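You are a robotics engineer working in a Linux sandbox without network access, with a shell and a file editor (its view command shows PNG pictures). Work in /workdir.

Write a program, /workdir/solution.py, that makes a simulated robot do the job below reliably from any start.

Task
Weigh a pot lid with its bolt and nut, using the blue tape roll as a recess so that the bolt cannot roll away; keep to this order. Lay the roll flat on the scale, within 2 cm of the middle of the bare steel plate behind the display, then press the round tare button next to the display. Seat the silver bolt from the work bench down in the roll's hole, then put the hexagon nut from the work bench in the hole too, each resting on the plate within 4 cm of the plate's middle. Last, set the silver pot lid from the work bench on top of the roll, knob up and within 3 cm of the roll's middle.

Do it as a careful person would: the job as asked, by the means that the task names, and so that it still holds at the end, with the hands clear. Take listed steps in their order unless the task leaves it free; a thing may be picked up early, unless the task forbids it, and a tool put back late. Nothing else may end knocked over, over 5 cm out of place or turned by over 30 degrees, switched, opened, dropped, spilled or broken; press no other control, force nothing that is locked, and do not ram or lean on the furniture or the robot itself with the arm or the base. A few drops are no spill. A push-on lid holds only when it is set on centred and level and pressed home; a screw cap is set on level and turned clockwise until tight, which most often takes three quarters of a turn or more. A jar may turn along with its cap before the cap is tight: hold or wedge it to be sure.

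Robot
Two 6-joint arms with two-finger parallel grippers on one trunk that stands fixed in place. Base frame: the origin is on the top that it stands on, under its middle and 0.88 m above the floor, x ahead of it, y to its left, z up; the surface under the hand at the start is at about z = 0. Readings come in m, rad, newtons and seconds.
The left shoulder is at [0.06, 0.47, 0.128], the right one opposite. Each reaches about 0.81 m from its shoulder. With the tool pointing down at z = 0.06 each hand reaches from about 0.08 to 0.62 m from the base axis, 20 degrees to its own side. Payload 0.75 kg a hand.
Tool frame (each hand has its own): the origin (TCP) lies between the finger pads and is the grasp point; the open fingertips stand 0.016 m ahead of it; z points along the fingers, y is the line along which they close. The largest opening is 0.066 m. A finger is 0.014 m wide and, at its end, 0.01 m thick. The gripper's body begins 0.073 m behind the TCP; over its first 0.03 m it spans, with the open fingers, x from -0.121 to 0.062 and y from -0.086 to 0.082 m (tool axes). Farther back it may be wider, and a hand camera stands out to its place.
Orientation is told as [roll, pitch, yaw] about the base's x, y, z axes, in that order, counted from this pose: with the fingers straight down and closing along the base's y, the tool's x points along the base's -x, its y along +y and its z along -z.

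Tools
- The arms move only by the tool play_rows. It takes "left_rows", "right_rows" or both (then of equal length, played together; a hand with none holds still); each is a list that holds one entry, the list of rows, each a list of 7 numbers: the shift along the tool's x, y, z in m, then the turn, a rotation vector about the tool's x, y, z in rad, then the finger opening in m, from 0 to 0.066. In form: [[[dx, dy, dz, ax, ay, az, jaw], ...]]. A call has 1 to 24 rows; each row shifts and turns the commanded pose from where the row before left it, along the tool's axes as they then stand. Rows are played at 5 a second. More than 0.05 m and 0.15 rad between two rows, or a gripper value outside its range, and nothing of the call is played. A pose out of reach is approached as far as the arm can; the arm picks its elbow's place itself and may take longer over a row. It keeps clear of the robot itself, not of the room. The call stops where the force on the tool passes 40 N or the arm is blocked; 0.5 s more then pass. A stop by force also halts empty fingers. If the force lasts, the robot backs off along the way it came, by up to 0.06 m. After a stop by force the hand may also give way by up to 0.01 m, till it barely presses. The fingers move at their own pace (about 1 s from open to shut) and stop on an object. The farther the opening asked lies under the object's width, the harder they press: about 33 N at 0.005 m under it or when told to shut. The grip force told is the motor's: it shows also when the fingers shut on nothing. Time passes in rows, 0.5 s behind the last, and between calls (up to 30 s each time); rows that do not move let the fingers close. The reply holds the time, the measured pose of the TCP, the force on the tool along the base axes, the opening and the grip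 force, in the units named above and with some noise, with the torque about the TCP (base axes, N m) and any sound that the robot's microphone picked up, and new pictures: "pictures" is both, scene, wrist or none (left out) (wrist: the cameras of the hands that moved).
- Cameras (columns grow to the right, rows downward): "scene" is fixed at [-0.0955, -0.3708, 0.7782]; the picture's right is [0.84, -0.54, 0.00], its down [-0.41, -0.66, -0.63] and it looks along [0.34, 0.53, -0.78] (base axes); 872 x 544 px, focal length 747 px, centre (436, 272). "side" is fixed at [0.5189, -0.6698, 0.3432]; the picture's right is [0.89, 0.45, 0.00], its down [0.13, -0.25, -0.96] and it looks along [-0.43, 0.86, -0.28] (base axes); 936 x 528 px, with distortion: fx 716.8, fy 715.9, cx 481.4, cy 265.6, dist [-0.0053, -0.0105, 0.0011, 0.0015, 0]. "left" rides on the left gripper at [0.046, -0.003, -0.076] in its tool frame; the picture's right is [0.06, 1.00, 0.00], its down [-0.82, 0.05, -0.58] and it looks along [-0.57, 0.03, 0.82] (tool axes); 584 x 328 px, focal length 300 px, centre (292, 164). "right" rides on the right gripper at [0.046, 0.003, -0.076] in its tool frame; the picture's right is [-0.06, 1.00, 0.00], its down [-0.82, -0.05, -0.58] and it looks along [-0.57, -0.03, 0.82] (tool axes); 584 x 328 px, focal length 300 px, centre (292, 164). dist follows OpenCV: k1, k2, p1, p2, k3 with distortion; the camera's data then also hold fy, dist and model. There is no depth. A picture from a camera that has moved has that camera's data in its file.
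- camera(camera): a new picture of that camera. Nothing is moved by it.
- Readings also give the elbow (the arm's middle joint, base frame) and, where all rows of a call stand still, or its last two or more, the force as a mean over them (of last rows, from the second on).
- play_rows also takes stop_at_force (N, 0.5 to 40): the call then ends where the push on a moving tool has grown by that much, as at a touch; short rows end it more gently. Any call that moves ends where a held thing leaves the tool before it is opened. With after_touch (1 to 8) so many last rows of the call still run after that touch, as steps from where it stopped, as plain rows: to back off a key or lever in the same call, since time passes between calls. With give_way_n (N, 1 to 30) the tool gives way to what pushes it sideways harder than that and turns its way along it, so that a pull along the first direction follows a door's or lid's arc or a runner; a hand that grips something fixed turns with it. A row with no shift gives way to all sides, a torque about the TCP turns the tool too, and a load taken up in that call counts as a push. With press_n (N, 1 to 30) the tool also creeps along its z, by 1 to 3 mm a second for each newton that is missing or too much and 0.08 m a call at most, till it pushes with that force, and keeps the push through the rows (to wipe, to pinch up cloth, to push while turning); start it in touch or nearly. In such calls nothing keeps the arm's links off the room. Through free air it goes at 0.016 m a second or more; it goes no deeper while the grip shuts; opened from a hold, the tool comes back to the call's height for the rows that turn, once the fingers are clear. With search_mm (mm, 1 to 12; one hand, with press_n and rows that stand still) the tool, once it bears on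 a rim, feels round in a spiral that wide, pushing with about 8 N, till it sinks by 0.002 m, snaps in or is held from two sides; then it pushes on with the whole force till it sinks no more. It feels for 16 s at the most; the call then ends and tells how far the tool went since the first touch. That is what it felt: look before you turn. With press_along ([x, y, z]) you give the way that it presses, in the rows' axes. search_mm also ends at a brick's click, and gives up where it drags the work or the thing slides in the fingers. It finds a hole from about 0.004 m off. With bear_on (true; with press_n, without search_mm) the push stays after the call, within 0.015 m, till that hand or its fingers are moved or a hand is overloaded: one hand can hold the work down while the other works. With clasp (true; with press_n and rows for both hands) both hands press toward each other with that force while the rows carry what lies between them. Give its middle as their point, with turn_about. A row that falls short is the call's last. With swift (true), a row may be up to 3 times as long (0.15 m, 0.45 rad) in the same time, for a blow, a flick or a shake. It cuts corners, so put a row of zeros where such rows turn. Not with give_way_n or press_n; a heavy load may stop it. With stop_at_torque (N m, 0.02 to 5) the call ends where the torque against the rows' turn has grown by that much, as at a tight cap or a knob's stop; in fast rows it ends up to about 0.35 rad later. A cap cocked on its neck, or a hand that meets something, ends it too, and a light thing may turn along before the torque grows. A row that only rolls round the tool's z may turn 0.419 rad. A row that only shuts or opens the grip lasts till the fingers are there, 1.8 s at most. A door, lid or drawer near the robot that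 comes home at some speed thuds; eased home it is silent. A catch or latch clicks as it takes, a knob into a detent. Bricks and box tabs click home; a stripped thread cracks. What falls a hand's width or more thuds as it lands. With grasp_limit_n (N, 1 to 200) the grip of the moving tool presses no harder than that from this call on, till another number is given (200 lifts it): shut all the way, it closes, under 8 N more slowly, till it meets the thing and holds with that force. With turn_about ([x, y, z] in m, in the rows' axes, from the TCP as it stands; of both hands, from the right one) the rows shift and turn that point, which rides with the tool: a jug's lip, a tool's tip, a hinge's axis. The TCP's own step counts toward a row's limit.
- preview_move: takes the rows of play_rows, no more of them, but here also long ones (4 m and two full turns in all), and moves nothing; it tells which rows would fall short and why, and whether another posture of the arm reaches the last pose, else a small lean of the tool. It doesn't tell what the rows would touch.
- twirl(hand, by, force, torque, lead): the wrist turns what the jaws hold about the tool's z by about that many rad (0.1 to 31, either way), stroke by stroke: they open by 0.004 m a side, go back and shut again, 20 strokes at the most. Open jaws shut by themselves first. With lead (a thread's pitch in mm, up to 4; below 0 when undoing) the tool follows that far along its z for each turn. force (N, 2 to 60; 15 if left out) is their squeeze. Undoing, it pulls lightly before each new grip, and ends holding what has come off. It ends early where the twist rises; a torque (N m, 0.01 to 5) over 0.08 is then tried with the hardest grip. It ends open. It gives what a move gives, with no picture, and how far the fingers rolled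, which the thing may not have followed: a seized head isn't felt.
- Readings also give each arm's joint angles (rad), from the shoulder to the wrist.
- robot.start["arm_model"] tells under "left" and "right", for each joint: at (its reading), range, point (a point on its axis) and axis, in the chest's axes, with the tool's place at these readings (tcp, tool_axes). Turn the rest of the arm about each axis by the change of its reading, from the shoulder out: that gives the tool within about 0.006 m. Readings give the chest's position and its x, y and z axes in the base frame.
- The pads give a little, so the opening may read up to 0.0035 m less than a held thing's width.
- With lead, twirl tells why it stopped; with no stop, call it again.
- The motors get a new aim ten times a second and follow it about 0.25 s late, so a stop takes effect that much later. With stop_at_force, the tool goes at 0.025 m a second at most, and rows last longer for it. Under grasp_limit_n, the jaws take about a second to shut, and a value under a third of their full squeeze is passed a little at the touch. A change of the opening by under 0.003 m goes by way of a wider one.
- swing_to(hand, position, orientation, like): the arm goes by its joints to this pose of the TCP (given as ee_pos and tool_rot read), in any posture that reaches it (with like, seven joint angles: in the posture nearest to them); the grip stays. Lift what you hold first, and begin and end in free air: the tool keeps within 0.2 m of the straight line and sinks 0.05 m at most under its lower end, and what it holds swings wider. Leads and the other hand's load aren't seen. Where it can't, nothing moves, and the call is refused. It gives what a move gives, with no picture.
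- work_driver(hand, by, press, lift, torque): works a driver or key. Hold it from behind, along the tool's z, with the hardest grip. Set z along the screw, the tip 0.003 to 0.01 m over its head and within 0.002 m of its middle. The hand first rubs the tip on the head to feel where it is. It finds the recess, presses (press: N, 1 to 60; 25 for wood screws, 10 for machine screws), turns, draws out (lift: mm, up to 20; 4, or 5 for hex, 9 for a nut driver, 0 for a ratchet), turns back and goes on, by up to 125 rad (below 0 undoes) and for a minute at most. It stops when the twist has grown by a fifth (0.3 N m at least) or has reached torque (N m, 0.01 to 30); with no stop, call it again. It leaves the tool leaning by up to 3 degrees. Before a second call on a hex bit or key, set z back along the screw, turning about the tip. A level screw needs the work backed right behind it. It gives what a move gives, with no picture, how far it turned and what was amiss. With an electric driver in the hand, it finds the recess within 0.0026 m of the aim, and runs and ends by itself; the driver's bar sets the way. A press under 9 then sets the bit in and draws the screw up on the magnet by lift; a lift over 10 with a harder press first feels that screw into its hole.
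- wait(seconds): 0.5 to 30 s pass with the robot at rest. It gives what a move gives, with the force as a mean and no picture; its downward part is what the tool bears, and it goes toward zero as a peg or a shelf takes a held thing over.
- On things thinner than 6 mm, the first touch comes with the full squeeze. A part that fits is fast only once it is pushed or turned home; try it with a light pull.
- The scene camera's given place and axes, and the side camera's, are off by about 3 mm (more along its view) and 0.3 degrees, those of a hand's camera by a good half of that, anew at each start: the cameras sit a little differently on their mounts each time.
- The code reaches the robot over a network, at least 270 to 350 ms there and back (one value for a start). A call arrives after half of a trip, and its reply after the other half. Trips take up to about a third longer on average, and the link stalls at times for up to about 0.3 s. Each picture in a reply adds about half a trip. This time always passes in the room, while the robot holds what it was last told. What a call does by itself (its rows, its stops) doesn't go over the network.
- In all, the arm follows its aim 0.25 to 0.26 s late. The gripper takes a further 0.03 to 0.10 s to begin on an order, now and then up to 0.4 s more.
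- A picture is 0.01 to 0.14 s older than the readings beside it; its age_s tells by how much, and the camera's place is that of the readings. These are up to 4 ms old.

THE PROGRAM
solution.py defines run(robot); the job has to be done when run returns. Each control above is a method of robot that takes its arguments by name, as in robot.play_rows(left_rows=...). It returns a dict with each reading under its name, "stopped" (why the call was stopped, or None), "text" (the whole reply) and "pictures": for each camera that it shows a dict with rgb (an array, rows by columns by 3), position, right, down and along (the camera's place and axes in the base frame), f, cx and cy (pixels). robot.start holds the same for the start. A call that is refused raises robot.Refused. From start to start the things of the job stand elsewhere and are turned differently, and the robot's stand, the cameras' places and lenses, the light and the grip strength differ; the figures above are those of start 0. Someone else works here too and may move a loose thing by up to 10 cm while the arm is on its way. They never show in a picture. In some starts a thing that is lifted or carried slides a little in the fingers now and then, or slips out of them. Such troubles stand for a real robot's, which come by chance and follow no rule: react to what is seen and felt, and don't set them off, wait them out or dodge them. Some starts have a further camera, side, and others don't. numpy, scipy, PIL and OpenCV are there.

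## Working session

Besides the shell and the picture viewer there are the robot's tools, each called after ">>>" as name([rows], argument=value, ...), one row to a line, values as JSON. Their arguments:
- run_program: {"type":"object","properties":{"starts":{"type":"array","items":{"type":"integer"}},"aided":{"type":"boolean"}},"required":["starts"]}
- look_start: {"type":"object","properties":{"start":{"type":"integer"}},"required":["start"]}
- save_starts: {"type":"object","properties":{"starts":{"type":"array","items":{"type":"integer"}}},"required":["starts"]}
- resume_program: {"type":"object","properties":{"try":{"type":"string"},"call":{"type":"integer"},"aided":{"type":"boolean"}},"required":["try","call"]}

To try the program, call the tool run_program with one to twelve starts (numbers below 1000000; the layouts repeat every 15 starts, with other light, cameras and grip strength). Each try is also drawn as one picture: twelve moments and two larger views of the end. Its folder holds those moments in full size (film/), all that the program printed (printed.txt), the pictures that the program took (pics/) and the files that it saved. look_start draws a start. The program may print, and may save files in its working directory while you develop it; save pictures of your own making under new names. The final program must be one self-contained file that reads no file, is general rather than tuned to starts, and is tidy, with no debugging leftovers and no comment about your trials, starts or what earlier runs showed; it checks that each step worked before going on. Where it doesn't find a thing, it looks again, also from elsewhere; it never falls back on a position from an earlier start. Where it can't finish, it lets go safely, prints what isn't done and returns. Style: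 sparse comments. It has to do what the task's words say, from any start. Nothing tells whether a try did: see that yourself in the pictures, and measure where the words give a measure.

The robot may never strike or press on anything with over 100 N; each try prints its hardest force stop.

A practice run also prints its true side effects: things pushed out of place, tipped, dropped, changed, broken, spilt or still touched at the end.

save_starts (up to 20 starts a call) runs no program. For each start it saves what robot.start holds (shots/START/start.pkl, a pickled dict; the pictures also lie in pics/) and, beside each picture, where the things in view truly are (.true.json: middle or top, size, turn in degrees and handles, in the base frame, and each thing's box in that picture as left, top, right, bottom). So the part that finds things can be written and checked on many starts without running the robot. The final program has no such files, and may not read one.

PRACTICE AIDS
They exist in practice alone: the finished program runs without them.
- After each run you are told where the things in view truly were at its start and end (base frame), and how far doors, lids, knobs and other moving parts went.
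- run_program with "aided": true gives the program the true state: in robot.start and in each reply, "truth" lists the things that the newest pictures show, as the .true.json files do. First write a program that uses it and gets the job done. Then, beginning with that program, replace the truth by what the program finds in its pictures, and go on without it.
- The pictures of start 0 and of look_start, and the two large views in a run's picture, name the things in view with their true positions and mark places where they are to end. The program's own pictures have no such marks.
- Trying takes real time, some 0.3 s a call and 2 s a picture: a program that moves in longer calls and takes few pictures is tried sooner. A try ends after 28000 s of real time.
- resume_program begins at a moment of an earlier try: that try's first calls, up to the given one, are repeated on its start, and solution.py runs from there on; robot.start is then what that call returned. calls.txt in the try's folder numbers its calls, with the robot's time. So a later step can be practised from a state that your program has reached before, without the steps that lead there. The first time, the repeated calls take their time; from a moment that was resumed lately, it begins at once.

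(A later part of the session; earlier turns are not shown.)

```bash
cd /workdir && cat src/a_head.py src/b_things.py
```

```text
"""Weigh a pot lid with its bolt and nut, with a tape roll as a recess.

Things are found by fitting their outlines to the pictures. Each arm first learns its
joint offsets from views of the scale, so that its camera and fingers agree with the room.
Poses are 4 x 4 matrices in the base frame; a thing's origin is the middle of its underside.
"""
from collections import namedtuple
from contextlib import suppress
from copy import copy
from itertools import product
from operator import attrgetter

import cv2
import numpy as np
from scipy.optimize import least_squares
from scipy.spatial.transform import Rotation

UP = np.array([0.0, 0.0, 1.0])
DOWN = np.diag([-1.0, 1.0, -1.0])
BENCH = (0.03, 0.45, -0.56, 0.56)
WIDE, TIP = 0.066, 0.016


class Mishap(Exception):
    """A step went wrong and can be tried again."""


class Trouble(Exception):
    """The job cannot go on."""


# ---------------------------------------------------------------- geometry

def rot(vector):
    return Rotation.from_rotvec(vector).as_matrix()


def rotvec(matrix):
    return Rotation.from_matrix(matrix).as_rotvec()


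def frame(position, axes=np.eye(3)):
    pose = np.eye(4)
    pose[:3, :3], pose[:3, 3] = axes, position
    return pose


def level(position, yaw=0.0):
    return frame(position, rot(UP * yaw))


def hand_pose(tip, yaw=0.0, lean=0.0):
    """The tool's pose with the fingertips at tip, pointing down and leaning ahead."""
    axes = rot(UP * yaw) @ rot([0, -lean, 0]) @ DOWN
    return frame(tip - TIP * axes[:, 2], axes)


def apply(pose, points):
    return np.asarray(points) @ pose[:3, :3].T + pose[:3, 3]


def inverse(pose):
    return frame(-pose[:3, :3].T @ pose[:3, 3], pose[:3, :3].T)


def nudged(pose, twist):
    return frame(pose[:3, 3] + twist[:3], rot(twist[3:]) @ pose[:3, :3])


def twist_between(a, b):
    return np.r_[b[:3, 3] - a[:3, 3], rotvec(b[:3, :3] @ a[:3, :3].T)]


def raised(pose, height):
    return frame(pose[:3, 3] + UP * height, pose[:3, :3])


def yaw_of(pose):
    return np.arctan2(pose[1, 0], pose[0, 0])


def tilt_of(pose):
    return np.arccos(np.clip(pose[2, 2], -1, 1))


def square(position, half):
    return position[0] - half, position[0] + half, position[1] - half, position[1] + half


def apart(a, b):
    return np.linalg.norm(a[:2, 3] - b[:2, 3])


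def heading(yaw):
    return np.array([np.cos(yaw), np.sin(yaw), 0.0])


def wrap(angle, period=2 * np.pi):
    return (angle + period / 2) % period - period / 2


def arc(radius, z, count, start=0.0, end=2 * np.pi, centre=(0.0, 0.0)):
    a = np.linspace(start, end, count + 1)
    return np.c_[centre[0] + radius * np.cos(a), centre[1] + radius * np.sin(a), np.full(len(a), z)]


def along(line, step):
    """Rows of point and direction, spread over a polyline."""
    line = np.asarray(line, float)
    run = np.r_[0, np.cumsum(np.linalg.norm(np.diff(line, axis=0), axis=1))]
    count = max(1, round(run[-1] / step))
    at = (np.arange(count) + 0.5) * run[-1] / count
    piece = np.searchsorted(run, at) - 1
    way = (line[piece + 1] - line[piece]) / (run[piece + 1] - run[piece])[:, None]
    return np.c_[line[piece] + way * (at - run[piece])[:, None], way]


def circle(radius, z, count, centre=(0.0, 0.0)):
    points = arc(radius, z, count, centre=centre)[:-1]
    return np.c_[points, np.cross(UP, points - [*centre, z]) / radius]


def silhouette(points, eye, step):
    """The outline of a small convex body as seen from the eye."""
    across = np.linalg.svd((eye - points.mean(0))[None])[2][1:]
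    hull = cv2.convexHull(np.float32(points @ across.T * 1000), returnPoints=False)[:, 0]
    return along(points[np.r_[hull, hull[0]]], step)


# ---------------------------------------------------------------- the things

# Where the fingertips go, the hand's turn, the thing's width there, and how awkward it is.
Pinch = namedtuple("Pinch", "tip turn width cost", defaults=[0.0])
ROUND = np.radians(np.arange(0, 360, 15))


def ramp(value, low, high):
    return float(np.clip((value - low) / (high - low), 0, 1))


def silver(colours):
    return 1 - ramp(np.median((colours.max(1) + 10) / (colours.min(1) + 10)), 1.35, 1.7) if len(colours) else 0.0


class Thing:
    """The model of a thing.

    outline: edges to fit; layers: level edges to search for; body, around: where its colour is judged;
    blocks: its solid parts (x, half length, half width, rounding, top); alike: turns that make no difference.
    """

    turns, grain, hole, berth = [0.0], 0.0, -1.0, -0.04
    small = odd = propped = False
    alike, topple, jitters = ROUND, np.eye(4), [level(point) for point in [0, *arc(0.004, 0, 6)[:-1]]]

    def gap(self, pose, points, floor=0.0):
        """The distance of each point from the parts that stand over the floor."""
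        x, y, z = np.moveaxis(apply(inverse(pose), points), -1, 0)
        gap = np.ones_like(x)
        for middle, length, width, rounding, top in self.blocks:
            if pose[2, 3] + top > floor + 0.005:
                a, b = np.abs(x - middle) - length, np.abs(y) - width
                plan = np.hypot(np.maximum(a, 0), np.maximum(b, 0)) + np.minimum(np.maximum(a, b), 0)
                gap = np.minimum(gap, np.max([plan - rounding, self.hole - plan, z - top], axis=0))
        return gap

    def edges(self, eye):
        return self.outline

    def variants(self, pose):
        return [pose]

    def marks(self, points):
        """The parts of the outline that have to be seen."""
        return []

    def likeness(self, view, pose):
        body, around = view.colours(apply(pose, self.body)), view.colours(apply(pose, self.around))
        return self.judge(body, around, pose[2, 3]) if min(len(body), len(around)) >= 4 else 0.0

    def judge(self, body, around, floor):
        grey = around.mean(1)
        ground = np.median(grey)
        unrest = np.percentile(np.abs(grey - ground), 65) + 0.06 * ground + 1
        contrast = ramp((np.percentile(body.mean(1), 40) - ground) / unrest, 0.5, 5)
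        # Only on the dark bench must a steel part be lighter than its ground.
        return silver(body) * (0.7 + 0.3 * contrast if floor > 0.012 else contrast)


class Scale(Thing):
    name, height, size, grid, turns = "scale", 0.018, 0.14, 0.0025, np.radians(np.arange(0, 360, 4))
    plate = np.array([0.018, 0.0, 0.018])
    button = np.array([-0.0857, -0.055, 0.021])
    corners = [arc(0.02, 0.017, 6, k * np.pi / 2, (k + 1) * np.pi / 2, (x * 0.0895, y * 0.0645))
               for k, (x, y) in enumerate([(1, 1), (-1, 1), (-1, -1), (1, -1)])]
    display = np.array([[x * 0.012, y * 0.03, 0] for x, y in [(1, 1), (-1, 1), (-1, -1), (1, -1), (1, 1)]]) + [-0.0857, 0, 0.018]
    outline = np.vstack([along(np.vstack(corners + [corners[0][:1]]), 0.007), along(display, 0.003),
                         circle(0.009, 0.019, 16, button[:2])])
    layers = [(0.018, outline)]
    blocks = [(0, 0.09, 0.065, 0.02, height)]
    distance, sure = 0.33, 0.5

    def variants(self, pose):
        return [pose, pose @ level(0, np.pi)]

    def likeness(self, view, pose):
        return 1.0


class Roll(Thing):
    name, height, size, grid = "roll", 0.025, 0.06, 0.0015
    outer, core, hole = 0.056, 0.0412, 0.0378
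    top = np.vstack([circle(outer, height, 64), circle(core, height, 48), circle(hole, height, 32)])
    layers = [(height, top[:112])]
    body, around = arc(0.049, height, 48), arc(0.0395, height, 48)
    blocks = [(0, 0, 0, outer, height)]
    pinches, slack = [Pinch(0.047 * heading(turn) + 0.005 * UP, turn + np.pi / 2, 0.0175) for turn in ROUND], 0.01
    distance, sure = 0.23, 0.55

    def edges(self, eye):
        foot = circle(self.outer, 0.0, 48)
        return np.vstack([self.top, foot[foot[:, :2] @ eye[:2] > 2 * self.outer ** 2]])

    def judge(self, body, around, floor):
        blue, core = (np.log((c[:, 2] + 5) / (c[:, 0] + 5)) for c in (body, around))
        return ramp(np.percentile(blue, 60) - np.percentile(core, 40), 0.1, 0.5)


class Lid(Thing):
    name, height, size, grid = "lid", 0.062, 0.092, 0.002
    radius, knob, hollow = 0.0875, 0.019, 0.016
    layers = [(0.0035, circle(radius, 0.0035, 80)), (0.0145, circle(0.0695, 0.0145, 48)), (0.056, circle(knob, 0.056, 24))]
    outline = np.vstack([edges for _, edges in layers] + [circle(0.015, 0.0605, 16)])
    body = np.vstack([arc(0.079, 0.006, 40), arc(0.05, 0.018, 40)])
    blocks = [(0, 0, 0, radius, 0.012), (0, 0, 0, 0.072, 0.03), (0, 0, 0, knob, height)]
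    pinches, slack = [Pinch(0.04 * UP, turn, 0.038) for turn in ROUND[:12]], 0.014
    distance, sure = 0.26, 0.5

    def likeness(self, view, pose):
        return silver(view.colours(apply(pose, self.body)))


class Nut(Thing):
    name, height, size, grid, turns = "nut", 0.008, 0.012, 0.0007, np.radians(np.arange(0, 60, 10))
    jitters = [level(point) for point in [0, *arc(0.0025, 0, 6)[:-1]]]
    outline = np.vstack([along(arc(0.0098, 0.0073, 6), 0.0019), circle(0.0042, height, 14)])
    layers = [(height, outline)]
    body, around = arc(0.0066, height, 18), np.vstack([arc(0.014, 0.005, 18), arc(0.018, 0.005, 18)])
    blocks, hull = [(0, 0, 0, 0.0095, height)], arc(0.0095, 0.004, 6)
    pinches, slack = [Pinch(0.002 * UP, turn, 0.016, 8 * abs(wrap(turn, np.pi / 3))) for turn in ROUND[:12]], 0.008
    distance, sure, small, alike, berth = 0.2, 0.58, True, np.radians(np.arange(0, 360, 60)), 0.003


class NutOnEdge(Nut):
    height, turns, alike, odd = 0.016, np.radians(np.arange(0, 180, 12)), [0.0, np.pi], True
    hull = np.vstack([arc(0.0093, y, 6)[:, [0, 2, 1]] for y in (-0.0038, 0.0038)]) + 0.008 * UP
    crest = along(hull[[1, 2, 9, 8, 1]], 0.0015)
    layers = [(height, crest), (0.01, silhouette(hull, UP, 0.0015))]
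    body = np.array(list(product([-0.003, 0, 0.003], [-0.002, 0, 0.002], [height])))
    pinches = [Pinch(0.004 * UP, 0.0, 0.008)]

    def edges(self, eye):
        return np.vstack([silhouette(self.hull, eye, 0.0015), self.crest])


class Bolt(Thing):
    """It lies along x with its head behind; at a pitch of its own, one end is propped up."""

    name, height, size, grid, turns = "bolt", 0.017, 0.034, 0.001, np.radians(np.arange(0, 360, 9))
    jitters = [level([x, y, 0], turn) for x, y, turn in product((-0.002, 0.002), (-0.002, 0, 0.002), (-0.05, 0.05))]
    head = np.vstack([arc(0.0096, x, 6)[:, [2, 0, 1]] for x in (-0.028, -0.022)])
    shank = np.vstack([arc(0.0037, x, 16)[:, [2, 0, 1]] for x in (-0.022, 0.028)])
    neck = along([[-0.0215, -0.003, 0.0042], [-0.0215, 0.003, 0.0042]], 0.002)
    flanks = np.array(list(product(np.linspace(0.019, 0.03, 5), np.r_[-0.011:-0.006:0.0015, 0.0065:0.012:0.0015], [0.001])))
    back = np.array(list(product(np.linspace(-0.016, 0.024, 15), np.linspace(-0.003, 0.003, 5), [0.002])))
    blocks = [(0, 0.024, 0, 0.005, 0.013), (-0.025, 0.003, 0.009, 0.001, height)]
    slack, grain = 0.01, 0.0013
    distance, sure, small, alike, berth = 0.2, 0.48, True, [0.0, np.pi], -0.002

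    def __init__(self, pitch=0.066):
        self.odd = self.propped = abs(pitch) > 0.1
        middle = max(0.028 * np.sin(pitch) + 0.005 * np.cos(pitch), -0.028 * np.sin(pitch) + 0.0085 * np.cos(pitch))
        self.axis = frame(UP * middle, rot([0, pitch, 0]))
        self.body = apply(self.axis, np.linspace(-0.026, 0.026, 27)[:, None] * [1, 0, 0])
        ends = [arc(0.014, 0, 10, -np.pi / 2, np.pi / 2, (0.022, 0)), arc(0.016, 0, 10, np.pi / 2, 1.5 * np.pi, (-0.024, 0))]
        self.around = np.vstack([apply(self.axis, np.vstack(ends)), self.body[::3] + [0, 0.012, 0], self.body[::3] - [0, 0.012, 0]])
        self.hull = apply(self.axis, np.vstack([self.head, self.shank[::4]]))
        self.pinches = [Pinch(apply(self.axis, [x, 0, 0]) - 0.005 * UP, 0.0, 0.0095, 100 * abs(x + 0.003))
                        for x in (-0.003, -0.011, 0.007, 0.016)]
        self.pinches += [] if self.odd else [Pinch(0.002 * UP, np.pi / 2, 0.057, 1.0)]
        edges = self.edges(UP * 10)
        parts = np.array_split(edges[edges[:, 2].argsort()], 3 if self.propped else 1)
        self.layers = [(part[:, 2].mean() + 0.001, part) for part in parts]

    def edges(self, eye):
        head, shank = (silhouette(part, apply(inverse(self.axis), eye), step) for part, step in ((self.head, 0.0016), (self.shank, 0.0024)))
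        joined = (head[:, 0] > -0.025) & (np.abs(head[:, 1]) < 0.006) & (np.abs(head[:, 3]) < 0.7)
        edges = np.vstack([head[~joined], shank[shank[:, 0] > -0.018], self.neck])
        return np.c_[apply(self.axis, edges[:, :3]), edges[:, 3:] @ self.axis[:3, :3].T]

    def variants(self, pose):
        return [pose] if self.odd else [pose, pose @ level([0.004, 0, 0], np.pi)]

    def marks(self, points):
        return [apply(inverse(self.axis), points)[:, 0] < -0.0205]

    def likeness(self, view, pose):
        head, tip = (view.unrest(apply(pose @ self.axis, self.flanks * [end, 1, 1])) for end in (-1, 1))
        gleam = np.percentile(np.r_[0, view.colours(apply(pose @ self.axis, self.back)).mean(1)], 90) / view.white
        return super().likeness(view, pose) * ramp(gleam, 0.15, 0.6) * (1 - 0.3 * ramp(tip / head, 1.1, 1.5) * (not self.odd))


class BoltOnHead(Thing):
    name, height, size, grid, turns, jitters = "bolt", 0.057, 0.012, 0.001, Nut.turns, Nut.jitters
    head, shank = np.vstack([arc(0.0096, z, 6) for z in (0.001, 0.006)]), np.vstack([arc(0.0046, z, 16) for z in (0.006, height)])
    layers = [(0.005, along(arc(0.0096, 0.005, 6), 0.0019)), (height, circle(0.0042, height, 14))]
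    body, around, hull = arc(0.007, 0.006, 18), Nut.around, head
    blocks = [(0, 0, 0, 0.0096, height)]
    pinches, slack, topple = [Pinch(0.036 * UP, turn, 0.0095) for turn in ROUND[:12]], 0.01, frame(0.005 * UP, rot([0, 0.55, 0]))
    distance, sure, small, odd, berth = 0.2, 0.48, True, True, 0.005

    def edges(self, eye):
        shank = silhouette(self.shank, eye, 0.003)
        return np.vstack([silhouette(self.head, eye, 0.0016), shank[shank[:, 2] > 0.01], self.layers[1][1]])

    def marks(self, points):
        return [points[:, 2] < 0.008, points[:, 2] > 0.054]


SCALE, ROLL, LID, NUT, BOLT = Scale(), Roll(), Lid(), Nut(), Bolt()
# The postures in which each thing may come to lie.
SHAPES = {"scale": [SCALE], "roll": [ROLL], "lid": [LID], "nut": [NUT, NutOnEdge()],
          "bolt": [BOLT, *(Bolt(pitch) for pitch in np.radians([-60, -46, -33, -21, 23, 35])), BoltOnHead()]}
```

```bash
cd /workdir && cat src/f_job.py
```

```text
# ---------------------------------------------------------------- the bench

TILTS = [np.eye(4)] + [frame(UP * 0.025 * tilt, rot(tilt * heading(yaw + 3.5 * tilt)))
                       for tilt in (0.15, 0.3) for yaw in np.radians(np.arange(0, 360, 60))]


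def distinct(matches, distance):
    """The three best matches that lie apart."""
    ranked = sorted(matches, key=merit, reverse=True)
    return [m for k, m in enumerate(ranked) if all(apart(m.pose, better.pose) > distance for better in ranked[:k])][:3]


def trusted(match, hints):
    """Less is asked of a match at a place where the thing has been seen before."""
    expected = any(apart(match.pose, hint) < 0.006 for hint in hints)
    return match.merit > (min(match.thing.sure, 0.48) if expected else match.thing.sure)


class Bench:
    """Where the things are, and how to find them."""

    def __init__(self, robot, arms):
        self.robot, self.arms = robot, arms
        self.places, self.seated = {}, []

    def use(self, arm):
        for other in self.arms:
            if other is not arm:
                other.park()
        return arm

    def nearest(self, position):
        return min(self.arms, key=lambda arm: np.linalg.norm(arm.shoulder - position) - 0.15 * (not arm.parked))

    def shape(self, thing):
        """A thing in the posture in which it was last seen."""
        return next((shape for shape in SHAPES[thing.name] if shape in self.places), thing)

    def note(self, thing, pose):
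        if thing is ROLL:
            for inner in map(self.shape, self.seated):
                self.places[inner] = frame((pose - self.places[ROLL])[:3, 3] * [1, 1, 0]) @ self.places[inner]
        self.places.pop(self.shape(thing), None)
        self.places[thing] = pose

    def floors(self, thing):
        if thing is SCALE or SCALE not in self.places:
            return [0.0]
        rim = [self.places[ROLL][2, 3] + ROLL.height] if thing.small and not thing.odd and ROLL in self.places else []
        return [0.0, SCALE.height] + rim

    def room(self, thing, points, floor):
        """The distance of each point from the other things that stand over a floor and are known for sure."""
        others = [other for other in self.places if not other.small] + [self.shape(other) for other in self.seated]
        gaps = [other.gap(self.places[other], points, floor) for other in others if other.name != thing.name]
        return np.min(gaps + [np.ones(points.shape[:-1])], axis=0)

    def bears(self, thing, points, floor):
        """Tells at which points the thing can lie on a floor."""
        free, borne = (self.room(thing, points - UP, z) for z in (floor, floor - 0.008))
        if thing.propped:
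            free[free > thing.size] = -1
        fits = (free > thing.berth) & ((borne < thing.size / 4) | (floor == 0))
        return (fits | (thing is SCALE)) & (points[..., 0] < BENCH[1] - 0.015)

    def doubt(self, thing, pose):
        """A bolt can't pass through things or stand unpropped; the scale's button and digits resemble a nut."""
        if thing is SCALE and SCALE in self.places:
            return 0.4 * (abs(wrap(yaw_of(pose) - yaw_of(self.places[SCALE]))) > 2)
        if isinstance(thing, Bolt):
            room, overlap = (self.room(thing, apply(pose, thing.body) - drop, pose[2, 3]).min() for drop in (0, UP))
            return ramp(room, 0.003, -0.001) + thing.propped * (0.3 + max(ramp(room, 0.008, 0.014), ramp(overlap, 0.001, 0.005)))
        if isinstance(thing, Nut) and SCALE in self.places:
            x, y, _ = apply(inverse(self.places[SCALE]), pose[:3, 3]) - SCALE.button
            return 1.5 * (np.hypot(x, y) < 0.014) + 0.6 * (abs(x) < 0.016 and 0.018 < y < 0.092)
        return 0.0

    def fit(self, view, thing, pose, reach, tilts=TILTS[:1]):
        """Fits a thing that lies level or, if it is large, tilted."""
        turn = 0.15 if len(thing.turns) > 1 else 0.001
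        match = view.fit(thing, pose, [0.004, 0.004, 0.002, 0.006, 0.006, turn], reach)
        if thing in (ROLL, LID) and match.likeness > 0.5:
            tilted = max((view.fit(thing, match.pose @ tilt, [0.01, 0.01, 0.01, 0.15, 0.15, turn], 8) for tilt in tilts), key=merit)
            match = tilted if tilted.score > match.score + 0.08 else match
        return match._replace(merit=match.merit * (1 - 0.35 * self.doubt(thing, match.pose)))

    def polish(self, view, thing, pose):
        best = max((self.fit(view, thing, variant @ jitter, 3 if thing.small else 6)
                    for variant in thing.variants(pose) for jitter in thing.jitters), key=merit)
        for _ in range(2 * (thing in (ROLL, LID))):
            tilted = self.fit(view, thing, best.pose, 3, TILTS)
            best = tilted if tilted.merit > best.merit + 0.05 else best
        return best

    def search(self, view, thing, area, floors, count=4):
        poses = [pose for floor in floors
                 for pose in view.candidates(thing, area, floor, count, allowed=lambda points: self.bears(thing, points, floor))]
        found = [self.fit(view, thing, variant, 3 if thing.small else 4) for pose in poses for variant in thing.variants(pose)]
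        return distinct([max(m, self.polish(view, thing, m.pose), key=merit) for m in distinct(found, thing.size)], thing.size)

    def follow(self, view, thing):
        """A thing's exact pose, if it is about where it was; else None."""
        match = self.polish(view, thing, self.places[thing])
        if trusted(match, [self.places[thing]] * thing.small):
            # The arms are calibrated on the scale's noted pose, so that stays as it is.
            self.note(thing, self.places[SCALE] if thing is SCALE else match.pose)
            return match.pose

    def spot(self, view, thing, guess):
        """The best match in a hand camera's view about a guess, in any posture, or None."""
        area = square(guess, 0.12)
        found = [self.polish(view, shape, self.places[shape]) for shape in SHAPES[thing.name] if shape in self.places]
        for shape in SHAPES[thing.name]:
            found += self.search(view, shape, area, self.floors(shape))
            best = max(found, key=merit, default=None)
            if best and best.merit > best.thing.sure + 0.1:
                area = square(best.pose[:3, 3], 0.02)
        return best

    def overview(self):
        self.use(None)
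        names = [name for name in ("scene", "side") if name in self.robot.start["pictures"]]
        return [View(self.robot.camera(camera=name)["pictures"][name]) for name in names]

    def survey(self, thing, views):
        """The likeliest places of a thing by the fixed cameras."""
        found = distinct([match for view in views for match in self.search(view, thing, BENCH, [0.0], 8)], 0.05)
        return [level([*m.pose[:2, 3], 0.0], yaw_of(m.pose)) for m in found if m.merit > 0.6 * thing.sure]

    def guesses(self, thing, hints, first):
        """Where to look and how to turn the hand: the last place, the fixed cameras' picks, then all over the bench."""
        yield from product([hint[:3, 3] for hint in hints], np.roll([0.0, 0.8, -0.8], -first))
        yield from ((pose[:3, 3], 0.0) for pose in self.survey(thing, self.overview()))
        for y in (-0.16, -0.32, 0.0, 0.16, 0.32):
            yield from ((np.array([x, y, 0.0]), 0.0) for x in (0.2, 0.35))

    def view_of(self, position, distance, turn=0.0):
        arm = self.nearest(position)
        pose = arm.viewpoint(position, distance, turn)
        if pose is None:
            return None
        self.use(arm).travel(pose)
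        arm.grip(WIDE)
        return arm.look()

    def find(self, thing, first=0):
        """Locates a thing with a hand camera and returns the view that shows it; first varies the side to look from."""
        hints = [self.places[shape] for shape in SHAPES[thing.name] if shape in self.places]
        for guess, turn in self.guesses(thing, hints[:1], first):
            view = self.view_of(guess, thing.distance, turn)
            if view is None:
                continue
            for other in (ROLL, LID, *self.seated):
                if other is not thing and other in self.places and apart(self.places[other], frame(guess)) < other.size + 0.06:
                    self.follow(view, other)
            match = self.spot(view, thing, guess)
            if match is None:
                continue
            if trusted(match, hints):
                self.note(match.thing, match.pose)
                return view
            if match.merit > 0.42:
                hints.append(match.pose)
        raise Trouble(f"the {thing.name} was not found")

    def calibrate(self, arm, scale):
        """Sights the scale from several sides; tells whether one set of offsets fits all the views."""
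        side, shots = -np.sign(self.use(arm).shoulder[1]), []
        for distance, turn in [(0.33, -0.8), (0.3, 0.0), (0.27, 0.8), (0.23, -0.3)]:
            pose = arm.viewpoint(apply(scale, [-0.012, 0, 0]), distance, turn * side)
            if pose is not None:
                arm.travel(pose, min(pose[2, 3], 0.17))
                view = arm.look()
                shots.append((arm.angles, view))
        models = [Calibration(arm.chain, arm.model.nominal) for _ in shots]
        merits = [model.learn(shots[k:] + shots[:k], scale) for k, model in enumerate(models)]
        if len(shots) < 3 or np.min(merits, axis=1).max() < SCALE.sure:
            return False
        arm.model = models[np.sum(merits, axis=1).argmax()]
        return True

    def learn(self):
        """Calibrates both arms on the scale, which must stay put meanwhile, and finds the things roughly."""
        views = self.overview()
        for attempt in range(4):
            self.places.clear()
            self.places.update((SCALE, pose) for pose in self.survey(SCALE, views)[:1])
            if SCALE not in self.places or attempt > 1:
                self.find(SCALE)
            scale = self.places[SCALE]
            sighted = all(self.calibrate(arm, scale) for arm in self.arms[::-1])
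            earlier, views = views, self.overview()
            before, after = (max((self.fit(view, SCALE, scale, 3) for view in seen), key=merit) for seen in (earlier, views))
            if sighted and after.merit > 0.7 * before.merit:
                for thing in (ROLL, LID, BOLT, NUT):
                    self.places.update((thing, pose) for pose in self.survey(thing, views)[:1])
                return
        raise Trouble("the scale could not be sighted")

    def reads_zero(self, view):
        """Whether the display's writing is as short as "0 g"; None if it cannot be seen."""
        scale = self.follow(view, SCALE) if view else None
        if scale is None:
            return None
        y, x = np.meshgrid(np.linspace(0.028, -0.028, 113), np.linspace(-0.0757, -0.0957, 41))
        points = apply(scale, np.dstack([x, y, np.full_like(x, SCALE.height)]))
        if not view.shows(points.reshape(-1, 3)).all():
            return None
        grey = sample(view.rgb, view.project(points))[..., 1].astype(float)
        dark, light = np.percentile(grey, [2, 75])
        inked = np.flatnonzero((grey < (dark + light) / 2)[:, 4:-4].sum(0) > 2)
        return np.ptp(inked) * 0.0005 < 0.03 if len(inked) and dark < 0.8 * light else None


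# ---------------------------------------------------------------- the job

# The grip is the tool's pose in the thing's frame.
Hold = namedtuple("Hold", "arm thing grip width")
BODY = np.array([[x, y, -0.073] for x in np.linspace(-0.121, 0.062, 5) for y in (-0.086, 0.0, 0.082)])
CARRY, TRIES = 0.065, 12


class Job:
    def __init__(self, robot):
        self.arms = [Arm(robot, hand) for hand in ("right", "left")]
        self.bench = Bench(robot, self.arms)
        self.places, self.homes, self.failed, self.load = self.bench.places, {}, [], None

    def costs(self, arm, thing, tools, jaw, floor, poses=None):
        """How awkward each tool pose is: by reach, wrist roll, lean and nearness to other things."""
        spread = lambda poses, points: np.einsum("nij,mj->nmi", poses[:, :3, :3], points) + poses[:, None, :3, 3]
        lifted = tools.copy()
        lifted[:, 2, 3] += CARRY - floor
        reach, roll = arm.strain(lifted)
        cost = 3 * np.clip((reach - 0.555) / 0.03, 0, None) ** 2 + (roll / 1.5) ** 4 + 6 * (1 + tools[:, 2, 2])
        cost[(reach > arm.REACH) | (np.abs(roll) > 2.4)] = np.inf
        heights = np.r_[0:0.031:0.005, 0.045, 0.06]
        points = spread(tools, np.vstack([finger_points(jaw, side, 0.001, heights, (0.014, 0.01)) for side in (-1, 1)] + [BODY]))
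        cost += 1e4 * np.maximum(-0.001 - points[..., 2].min(1), 0)
        if poses is not None and thing.small:
            points = np.hstack([points, spread(poses, thing.hull)])
        for other, pose in self.places.items():
            if other is not thing:
                cost += 20 * np.exp(-other.gap(pose, points, floor).min(1) / 0.003)
        body = spread(tools, BODY)
        behind = np.maximum(BENCH[1] + 0.025 - body[..., 0], body[..., 2] - 0.15).min(1)
        trunk = np.hypot(body[..., 0], body[..., 1]).min(1) - 0.05
        return cost + 8 * np.exp(-behind / 0.01) + 8 * np.exp(-trunk / 0.01)

    def plate(self):
        return self.places[SCALE] @ frame(SCALE.plate)

    def goals(self, thing, arm, back):
        """The poses in which a thing may be set down: for the job, or back where it came from."""
        if back:
            return np.array([self.homes[thing.name] @ level(0, turn) @ thing.topple for turn in thing.alike])
        if thing is ROLL:
            return np.array([level([*self.plate()[:2, 3], SCALE.height], turn) for turn in thing.alike])
        hole = np.array([*self.places[ROLL][:2, 3], SCALE.height])
        if thing is LID:
            return np.array([level(hole + UP * (ROLL.height - LID.hollow), turn) for turn in thing.alike])
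        if thing is BOLT:
            # Across the other arm's way and a little towards it, to leave room for the nut.
            way = next(other for other in self.arms if other is not arm).bearing(hole)
            return np.array([level(hole - 0.008 * heading(way), way + turn) @ frame([0.001, 0, 0]) for turn in (-np.pi / 2, np.pi / 2)])
        spots = hole + np.vstack([arc(radius, 0, count)[:-1] for radius, count in ((0.007, 8), (0.011, 16), (0.015, 24), (0.019, 24))])
        spots = spots[np.linalg.norm(spots - self.plate()[:3, 3], axis=1) < 0.031]
        return np.array([level(spot, turn) for spot in spots for turn in ROUND])

    def placing(self, hold, back=False):
        """The cost and the pose of the best way to set down a thing held so."""
        arm, thing, grip, width = hold
        poses = self.goals(thing, arm, back)
        costs = self.costs(arm, thing, poses @ grip, width + 0.007, poses[0, 2, 3], poses)
        return costs.min(), poses[costs.argmin()]

    def plan(self, thing, back):
        """The best hold and opening for both taking and placing, and whether to go by way of the thing's old place."""
        pose, options, least, best = self.settle(thing), [], np.inf, None
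        stances = list(product((0, np.pi), np.radians([0, 8, 16, 24] + [-8, -16] * thing.small)))
        # On the roll's rim, the fingers must stay well over the wall.
        lift = 0.002 * (thing.small and pose[2, 3] > SCALE.height + 0.01)
        for arm, pinch, share in product(self.arms, thing.pinches, (1, 0.5)):
            jaw = min(pinch.width + 2 * share * thing.slack, WIDE)
            grips = np.array([hand_pose(pinch.tip + UP * (lift + 0.005 * abs(lean)), pinch.turn + flip, lean) for flip, lean in stances])
            costs = self.costs(arm, thing, pose @ grips, jaw, pose[2, 3]) + pinch.cost + 4 * (1 - share)
            for tool in self.failed:
                costs += 3 * np.exp(-(((pose @ grips - tool) * [2, 2, 2, 60]) ** 2).sum((1, 2)))
            options += [(cost, Hold(arm, thing, grip, pinch.width), jaw) for cost, grip in zip(costs, grips)]
        astray = thing.small and apart(pose, self.homes.get(thing.name, pose)) > 0.04
        for cost, hold, jaw in sorted(options, key=lambda option: option[0]):
            if cost < least and hold.arm.solve(pose @ hold.grip) is not None:
                for detour in {back, back or astray}:
                    total = cost + self.placing(hold, detour)[0] + 5 * detour
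                    least, best = (total, (hold, jaw, detour)) if total < least else (least, best)
        if best is None:
            raise Trouble(f"the {thing.name} is out of reach")
        return best

    def settle(self, thing):
        """Puts a thing's noted pose level on its floor, unless it is clearly tilted or raised."""
        pose = self.places[thing]
        floor = min(self.bench.floors(thing), key=lambda z: abs(z - pose[2, 3]))
        if tilt_of(pose) < 0.06 and abs(floor - pose[2, 3]) < 0.005:
            self.places[thing] = level([*pose[:2, 3], floor], yaw_of(pose))
        return self.places[thing]

    def pick(self, hold, jaw):
        arm, thing, grip, width = hold
        planned = self.places[thing]
        self.bench.use(arm).travel(raised(planned @ grip @ frame([0.02, 0, 0]), 0.055))
        arm.grip(WIDE)
        # A thing that has been found here again and again may be hidden from just above.
        hidden = sum(apart(tool, planned @ grip) < 0.015 for tool in self.failed) > 1
        self.failed.append(planned @ grip)
        if self.bench.follow(arm.look(), thing) is None and not hidden:
            raise Mishap("it is no longer there")
        pose = self.settle(thing)
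        if abs(wrap(yaw_of(pose) - yaw_of(planned))) > 2:
            grip = thing.variants(np.eye(4))[1] @ grip
        arm.grip(jaw)
        if not arm.lower(pose @ grip, [0.03, 0.015, 0.006, 0.0]) and arm.pose[2, 3] > (pose @ grip)[2, 3] + thing.height / 2:
            raise Mishap("the fingers met something")
        arm.grip(0.0)
        if not width - 0.006 < arm.opening < width + 0.005:
            raise Mishap("the grasp missed")
        self.failed.clear()
        self.homes.setdefault(thing.name, pose)
        off = (inverse(pose) @ arm.pose - grip)[:3, 3]
        arm.held, self.load = arm.opening, hold._replace(grip=frame(off - (off @ grip[:3, 1]) * grip[:3, 1]) @ grip)

    def carry(self, back):
        """Lifts the load and brings it over its goal."""
        arm, thing, grip, _ = self.load
        height = max(CARRY, self.places[thing][2, 3] + 0.025) + grip[2, 3]
        goal = self.placing(self.load, back)[1]
        arm.rise(height)
        arm.travel(raised(goal @ grip, CARRY - goal[2, 3]), height)
        return goal

    def set_down(self, goal):
        """Lowers the load till it is borne; tells whether that was at about the right height."""
        arm, thing, grip, _ = self.load
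        borne = not arm.lower(goal @ grip, [0.034, 0.022, 0.013, 0.005]) or arm.touch(0.014, 0.0025)
        return borne and arm.pose[2, 3] - (goal @ grip)[2, 3] < (0.005 if thing.small else 0.018)

    def release(self):
        """Opens the fingers, notes where the load has been left, and lifts the hand clear."""
        (arm, thing, grip, _), self.load = self.load, None
        self.places[thing] = arm.pose @ inverse(grip)
        arm.grip(arm.opening + (0.009 if thing.small else 0.02))
        arm.rise(max(arm.CRUISE, arm.pose[2, 3] + 0.05))

    def slide(self):
        """Draws the roll over the plate to its middle, so that what lies in it goes along."""
        arm, shift = self.load.arm, (self.plate() - self.places[ROLL])[:3, 3] * [1, 1, 0]
        arm.move(frame(shift + 0.002 * UP) @ arm.pose, 0.005)
        self.release()

    def place(self):
        arm, thing = self.load[:2]
        if thing is ROLL and self.in_place(ROLL, 0.025):
            return self.slide()
        for _ in range(3):
            goal = self.carry(False)
            if thing.small:
                if self.bench.follow(arm.look(), ROLL) is None:
                    raise Mishap("the roll is no longer there")
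                goal = self.placing(self.load)[1]
            if self.set_down(goal):
                return self.release()
        raise Mishap("it does not come to rest in its place")

    def back_off(self):
        """Takes back to the bench what is still held, and lifts the hands clear."""
        if self.load:
            arm = self.load.arm
            for step in (lambda: self.set_down(self.carry(True)), lambda: arm.touch(0.15, 0.004)):
                with suppress(Mishap):
                    if arm.held and step():
                        break
            with suppress(Mishap):
                self.release()
        for arm in self.arms:
            with suppress(Mishap):
                if not arm.parked:
                    arm.grip(max(arm.opening + 0.009, arm.jaw))
                    arm.rise(arm.CRUISE)

    def in_place(self, thing, slack=0.0):
        pose, plate = self.places[thing], self.plate()
        over = pose[2, 3] - SCALE.height
        if thing is ROLL:
            return apart(pose, plate) < 0.007 + slack and abs(over) < 0.006 and tilt_of(pose) < 0.09
        if thing is LID:
            return apart(pose, self.places[ROLL]) < 0.02 and 0.002 < over < 0.02 and tilt_of(pose) < 0.12
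        inside = np.linalg.norm((apply(pose, thing.hull) - self.places[ROLL][:3, 3])[:, :2], axis=1).max() < ROLL.hole + 0.004
        return inside and (thing is BOLT or thing.name == NUT.name) and apart(pose, plate) < 0.037 and abs(over) < 0.006

    def restore(self):
        """Brings a displaced roll back to the middle and sees to what was in it."""
        print("roll: it has been displaced")
        seated, self.bench.seated = self.bench.seated, []
        for thing in [ROLL, *seated]:
            self.put(thing)

    def put(self, thing):
        mishaps = 0
        for attempt in range(TRIES + 1):
            try:
                view = self.bench.find(thing, mishaps)
                shape = self.bench.shape(thing)
                covering = thing is LID and apart(self.places[LID], self.places[ROLL]) < 0.125
                for base in (SCALE, ROLL)[:1 if thing is ROLL or covering else 2] * (attempt > 0):
                    pose = self.bench.follow(view, base)
                    if pose is None or apart(pose, self.places[base]) > 0.005:
                        self.bench.find(base)
                if thing is not ROLL and not covering and not self.in_place(ROLL, 0.002 if thing.small else 0.008):
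                    self.restore()
                elif self.in_place(shape):
                    self.bench.seated += [thing] * thing.small
                    return
                elif attempt < TRIES:
                    hold, jaw, back = self.plan(shape, covering or thing is BOLT and shape.odd)
                    self.pick(hold, jaw)
                    self.back_off() if back else self.place()
            except Mishap as mishap:
                print(f"{thing.name}: {mishap}")
                mishaps += 1
                self.back_off()
        raise Trouble(f"the {thing.name} could not be put in its place")

    def tare(self):
        for attempt in range(5):
            try:
                button = apply(self.settle(SCALE), SCALE.button)
                arm = self.bench.use(self.bench.nearest(button))
                tools = np.array([hand_pose(button, turn) for turn in ROUND])
                tool = tools[self.costs(arm, None, tools, 0.0, SCALE.height).argmin()]
                arm.travel(raised(tool, 0.06))
                arm.grip(0.0)
                if arm.lower(tool, [0.028, 0.013, 0.004]):
                    arm.touch(0.012, 0.004 + 0.001 * attempt)
                arm.rise(arm.CRUISE)
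                for turn in (0.0, 0.7, -0.7):
                    zero = self.bench.reads_zero(self.bench.view_of(apply(self.places[SCALE], SCALE.display[:4].mean(0)), 0.21, turn))
                    if zero is not None:
                        break
                if zero:
                    return
                self.bench.find(SCALE)
            except Mishap as mishap:
                print(f"tare: {mishap}")
                self.back_off()
        raise Trouble("the scale does not read zero")


def run(robot):
    job = Job(robot)
    steps = [("finding the things", job.bench.learn), ("roll on the scale", lambda: job.put(ROLL)), ("tare", job.tare),
             ("bolt in the roll", lambda: job.put(BOLT)), ("nut in the roll", lambda: job.put(NUT)),
             ("lid on the roll", lambda: job.put(LID))]
    try:
        while steps:
            steps[0][1]()
            steps.pop(0)
        print("Done.")
    except (Trouble, Mishap, robot.Refused) as trouble:
        print(f"Stopped: {trouble}. Not done: {', '.join(name for name, _ in steps)}.")
        with suppress(robot.Refused):
            job.back_off()
    for arm in job.arms:
        with suppress(Mishap, robot.Refused):
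            arm.park()
```

```bash
cd /workdir && cat src/c_see.py src/d_kin.py
```

```text
# ---------------------------------------------------------------- seeing

Match = namedtuple("Match", "thing pose merit score likeness information")
merit = attrgetter("merit")
FAINT = 0.018


def edge_field(rgb, valid, coarse=1.0):
    """Per pixel: the doubled-angle direction of the colour gradient, and its squared strength."""
    image = cv2.GaussianBlur(rgb.astype(np.float32), (0, 0), 0.8 * coarse)
    light = cv2.GaussianBlur(image.mean(2), (0, 0), 4 * coarse) + 25
    gx, gy = (cv2.Sobel(image, cv2.CV_32F, *d) * coarse / (8 * light[..., None]) for d in ((1, 0), (0, 1)))
    xx, yy, xy = (gx * gx).mean(2), (gy * gy).mean(2), (gx * gy).mean(2)
    return np.dstack([xx - yy, 2 * xy, xx + yy]) * valid[..., None].astype(np.float32)


def highlights(rgb):
    """How far each pixel is lighter than the ground about it, from 0 to 1."""
    grey = rgb.min(2)
    return np.clip((np.log((grey + 10.0) / (cv2.medianBlur(grey, 41) + 10.0)) - 0.1) / 0.5, 0, 1).astype(np.float32)


def sample(image, pixels, method=cv2.INTER_LINEAR):
    pixels = (pixels - 0.5).astype(np.float32)
    return cv2.remap(image, pixels[..., 0], pixels[..., 1], method)


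class View:
    """A picture with its camera's pose."""

    def __init__(self, picture, pose=None):
        self.rgb = np.ascontiguousarray(picture["rgb"])
        self.pose = camera_pose(picture) if pose is None else pose
        self.focal = np.array([picture["f"], picture.get("fy", picture["f"])])
        self.centre = np.array([picture["cx"], picture["cy"]])
        self.dist, self.white = picture.get("dist"), np.percentile(self.rgb.mean(2), 99.9) + 1
        self.valid = np.zeros(self.rgb.shape[:2], np.uint8)
        self.valid[2:-2, 2:-2] = 1
        self.fields = {}

    def without(self, *bodies):
        """The same view, blind where these convex bodies stand."""
        view = copy(self)
        view.valid, view.fields = self.valid.copy(), {}
        for points in bodies:
            ahead = points[(points - self.pose[:3, 3]) @ self.pose[:3, 2] > 0.005]
            cv2.fillConvexPoly(view.valid, cv2.convexHull(np.int32(self.project(ahead))), 0)
        return view

    def project(self, points):
        local = (points - self.pose[:3, 3]) @ self.pose[:3, :3]
        x, y = np.moveaxis(local[..., :2] / np.maximum(local[..., 2:], 1e-3), -1, 0)
        if self.dist is not None:
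            k1, k2, p1, p2, k3 = self.dist
            r2 = x * x + y * y
            k = 1 + np.polyval([k3, k2, k1, 0], np.minimum(r2, 1))
            x, y = x * k + 2 * p1 * x * y + p2 * (r2 + 2 * x * x), y * k + p1 * (r2 + 2 * y * y) + 2 * p2 * x * y
        return np.clip(np.stack([x, y], -1) * self.focal + self.centre, -5000, 5000)

    def shows(self, points):
        return sample(self.valid, self.project(points)[None], cv2.INTER_NEAREST)[0] > 0

    def colours(self, points):
        return sample(self.rgb, self.project(points)[None])[0][self.shows(points)].astype(float)

    def field(self, coarse):
        if coarse not in self.fields:
            self.fields[coarse] = edge_field(self.rgb, self.valid, coarse)
        return self.fields[coarse]

    def unrest(self, points):
        """The mean strength of the edges at these points."""
        return np.sqrt(sample(self.field(1.0), self.project(points)[None])[0, :, 2]).mean() + 0.003

    def candidates(self, thing, area, floor=0.0, count=4, turns=None, allowed=None):
        """The level poses in an area (x0, x1, y0, y1) where the thing's outline matches best."""
        turns, bright = thing.turns if turns is None else turns, thing.small and floor == 0
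        step, pad = thing.grid, int((thing.size + 0.009) / thing.grid) + 1
        xs, ys = (np.arange(lo - pad * step, hi + (pad + 1) * step, step) for lo, hi in (area[:2], area[2:]))
        x, y = np.meshgrid(xs, ys)
        places = np.dstack([x, y, np.full_like(x, floor)])[pad:-pad, pad:-pad]
        possible = allowed(places) if allowed else True
        if not np.any(possible):
            return []
        scores = np.zeros((len(turns), *places.shape[:2]), np.float32)
        for z, edges in thing.layers:
            pixels = self.project(np.dstack([x, y, np.full_like(x, floor + z)]))
            image = sample(self.rgb, pixels, cv2.INTER_CUBIC)
            valid = cv2.erode(sample(self.valid, pixels, cv2.INTER_NEAREST), np.ones((3, 3)))
            field = edge_field(image, valid)
            field = cv2.GaussianBlur(field[..., :2] / (field[..., 2:] + (3 * FAINT) ** 2), (0, 0), 0.8)
            if bright:
                field = np.dstack([field, highlights(image) * valid])
            for score, turn in zip(scores, turns):
                stencil = np.zeros((2 * pad + 1, 2 * pad + 1, field.shape[2]), np.float32)
                cells = lambda points: tuple((np.rint((points @ rot(UP * turn).T)[:, 1::-1] / step).astype(int) + pad).T)
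                angle = 2 * (np.arctan2(edges[:, 3], -edges[:, 4]) + turn)
                np.add.at(stencil[..., :2], cells(edges[:, :3]), np.c_[np.cos(angle), np.sin(angle)])
                if bright:
                    np.add.at(stencil[..., 2], cells(thing.body), 0.6 * len(edges) / len(thing.body))
                    np.add.at(stencil[..., 2], cells(thing.around), -0.9 * len(edges) / len(thing.around))
                score += cv2.matchTemplate(field, stencil, cv2.TM_CCORR)
        best, found = scores.max(0) * possible, []
        while len(found) < count and best.max() > 0:
            row, column = np.unravel_index(best.argmax(), best.shape)
            found.append(level(places[row, column], turns[scores[:, row, column].argmax()]))
            cv2.circle(best, (int(column), int(row)), 6, 0, -1)
        return found

    def measure(self, thing, pose, reach, coarse):
        """For each outline point in view: how it moves with the pose, and the nearest edge's offset and strength."""
        edges = thing.edges(apply(inverse(pose), self.pose[:3, 3]))
        points = apply(pose, edges[:, :3])
        shown = self.shows(points)
        if shown.sum() < 8:
            return None
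        points, ways = points[shown], edges[shown, 3:] @ pose[:3, :3].T
        pixels = self.project(points)
        slope = (self.project(points[:, None] + 1e-4 * np.eye(3)) - pixels[:, None]) / 1e-4
        normal = np.einsum("ni,nij->nj", ways, slope)[:, ::-1] * [1, -1]
        normal /= np.linalg.norm(normal, axis=1, keepdims=True) + 1e-9
        shift = np.einsum("nij,nj->ni", slope, normal) / coarse
        steps = np.arange(-reach - 0.5, reach + 0.6, 0.5)
        field = sample(self.field(coarse), pixels[:, None] + coarse * normal[:, None] * steps[:, None], cv2.INTER_CUBIC)
        u, v = normal.T[..., None]
        square = field[..., 0] * (u * u - v * v) + field[..., 1] * 2 * u * v
        profile = np.sqrt(np.maximum(2 * square - field[..., 2], 0))
        before, here, after = profile[:, :-2], profile[:, 1:-1], profile[:, 2:]
        peaks = np.where((here >= before) & (here > after), here, 0)
        pick = np.arange(len(points)), (np.sqrt(peaks) * np.exp(-0.7 * (steps[1:-1] / reach) ** 2)).argmax(1)
        bend = np.minimum(before[pick] - 2 * here[pick] + after[pick], -1e-9)
        offset = steps[1:-1][pick[1]] + np.clip(0.25 * (before[pick] - after[pick]) / bend, -0.25, 0.25)
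        strength = peaks[pick] ** 2 / (peaks[pick] ** 2 + FAINT ** 2)
        return np.c_[shift, np.cross(points - pose[:3, 3], shift)], offset, strength, edges[shown, :3], shown.mean()

    def fit(self, thing, pose, spread, reach=4):
        """Pulls the outline onto the picture's edges; spread is the doubt in pose (shifts, then turns)."""
        prior, twist = np.diag(np.asarray(spread, float) ** -2), np.zeros(6)
        coarse = max(1.0, round(2 * thing.grain * self.focal[0] / np.linalg.norm((pose - self.pose)[:3, 3])) / 2)
        for reach in np.maximum(np.round(reach * np.array([1, 1, 0.7, 0.5, 0.3, 0, 0])), 2):
            found = self.measure(thing, nudged(pose, twist), reach, coarse)
            if found is None:
                return Match(thing, pose, 0.0, 0.0, 0.0, None)
            slope, offset, strength, points, seen = found
            change = np.zeros(6)
            for width in reach * np.array([0.8, 0.5, 0.3]):
                weight = strength / (1 + ((offset - slope @ change) / width) ** 2) ** 2
                information = slope.T @ (slope * weight[:, None])
                change = np.linalg.solve(information + prior, slope.T @ (weight * offset) - prior @ twist)
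            twist += change
        agreement = strength * np.exp(-((offset - slope @ change) / 1.3) ** 2)
        marks = [agreement[mark].sum() / max(mark.sum(), 1) for mark in thing.marks(points)]
        score = agreement.mean() * np.prod([0.6 + 0.4 * ramp(mark, 0.25, 0.5) for mark in marks])
        pose = nudged(pose, twist)
        likeness, whole = thing.likeness(self, pose), min(1, (seen / 0.78) ** 2 if thing.small else seen / 0.38)
        return Match(thing, pose, score * (0.3 + 0.7 * likeness) * whole, score, likeness, information)


def camera_pose(picture):
    axes = np.c_[picture["right"], picture["down"], picture["along"]]
    return frame(picture["position"], Rotation.from_matrix(axes).as_matrix())


def finger_points(jaw, side, margin, heights=(0.0, 0.012, 0.024, 0.04, 0.058, 0.07), end=(0.0, 0.0)):
    """Corners of one wedge-shaped finger in the tool frame at some heights over its tip; end is its least size."""
    return np.array([[sx * (max(0.0052 + 0.37 * min(h, 0.064), end[0] / 2) + margin),
                      side * (jaw / 2 + (max(0.0015 + 0.38 * h, end[1]) + margin if outer else -margin)),
                      TIP - h + (margin if h == 0 else 0)]
                     for h in heights for sx in (-1, 1) for outer in (0, 1)])


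# ---------------------------------------------------------------- the arms

JOINTS = [0, 1, 3, 4, 5, 6]


class Chain:
    """The kinematics of one arm."""

    def __init__(self, start, hand):
        model, chest = start["arm_model"][hand], np.array(start["chest position"])
        self.home, self.limits, axes, points = (np.array(model[k])[JOINTS] for k in ("at", "range", "axis", "point"))
        self.axes, self.points = axes / np.linalg.norm(axes, axis=1, keepdims=True), points + chest
        self.tool = frame(model["tcp"] + chest, Rotation.from_matrix(np.array(model["tool_axes"]).T).as_matrix())

    def forward(self, angles, slopes=False):
        link, axes, points = np.eye(4), [], []
        for turn, axis, point in zip(rot(self.axes * (angles - self.home)[:, None]), self.axes, self.points):
            axes.append(link[:3, :3] @ axis)
            points.append(apply(link, point))
            link = link @ frame(point - turn @ point, turn)
        pose = link @ self.tool
        return (pose, np.c_[np.cross(axes, pose[:3, 3] - points), axes].T) if slopes else pose

    def solve(self, pose, angles):
        for _ in range(25):
            now, slope = self.forward(angles, True)
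            error = twist_between(now, pose)
            if np.abs(error).max() < 3e-5:
                return angles
            step = np.linalg.solve(slope.T @ slope + 1e-5 * np.eye(6), slope.T @ error)
            angles = np.clip(angles + step * min(1, 0.5 / np.abs(step).max()), *self.limits.T)
        return None


class Calibration:
    """Joint offsets, the camera's seat on the hand and a level shift of the arm, learnt from sightings."""

    SPREAD = np.r_[0.025, 0.012, 0.02, 0.05, 0.04, 0.05, [0.0015] * 3, [0.003] * 3, 0.006, 0.006, 0.01]
    JITTER = np.diag(np.r_[[0.0006] * 3, [0.003] * 3] ** 2)

    def __init__(self, chain, lens):
        self.chain, self.nominal = chain, lens
        self.values, self.sightings = np.zeros(15), {}

    def tool(self, angles, values=None):
        v = self.values if values is None else values
        return level([v[12], v[13], 0], v[14]) @ self.chain.forward(angles + v[:6])

    def lens(self, values=None):
        return nudged(self.nominal, (self.values if values is None else values)[6:12])

    def angles(self, pose, near):
        v = self.values
        angles = self.chain.solve(inverse(level([v[12], v[13], 0], v[14])) @ pose, near + v[:6])
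        return None if angles is None else angles - v[:6]

    def misfit(self, values):
        errors = [weight @ twist_between(truth, self.tool(angles, values) @ self.lens(values) @ seen)
                  for angles, seen, truth, weight in self.sightings.values()]
        return np.concatenate(errors + [values / self.SPREAD])

    def sight(self, angles, view, scale):
        """Fits the scale in one view, afresh, and learns from that; returns the fit's merit."""
        view.pose = self.tool(angles) @ self.lens()
        if self.sightings:
            match = view.fit(SCALE, scale, [0.004] * 3 + [0.02] * 3, 7)
        else:
            turns, spread = yaw_of(scale) + np.radians(np.arange(-10, 11, 2.5)), [0.03, 0.03, 0.015, 0.08, 0.08, 0.1]
            guesses = view.candidates(SCALE, square(scale[:3, 3], 0.05), turns=turns) + [scale]
            match = max((view.fit(SCALE, view.fit(SCALE, guess, spread, 8).pose, spread, 6) for guess in guesses), key=merit)
        if match.merit > SCALE.sure:
            doubt = np.linalg.inv(match.information / 2 + np.eye(6)) + self.JITTER
            self.sightings[view] = angles, inverse(view.pose) @ match.pose, scale, np.linalg.cholesky(np.linalg.inv(doubt)).T
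            self.values = least_squares(self.misfit, self.values, x_scale=self.SPREAD, loss="soft_l1", f_scale=2, ftol=1e-3).x
        return match.merit

    def learn(self, shots, scale):
        """Goes twice through the shots (joint angles and view); returns how well the result fits each."""
        for angles, view in shots * 2:
            self.sight(angles, view, scale)
        for angles, view in shots:
            view.pose = self.tool(angles) @ self.lens()
        return [view.fit(SCALE, scale, [0.0003] * 3 + [0.001] * 3, 3).merit for _, view in shots]


def read_pose(reply, hand):
    return frame(reply[hand + "_ee_pos"], Rotation.from_euler("xyz", reply[hand + "_tool_rot"]).as_matrix() @ DOWN)
```

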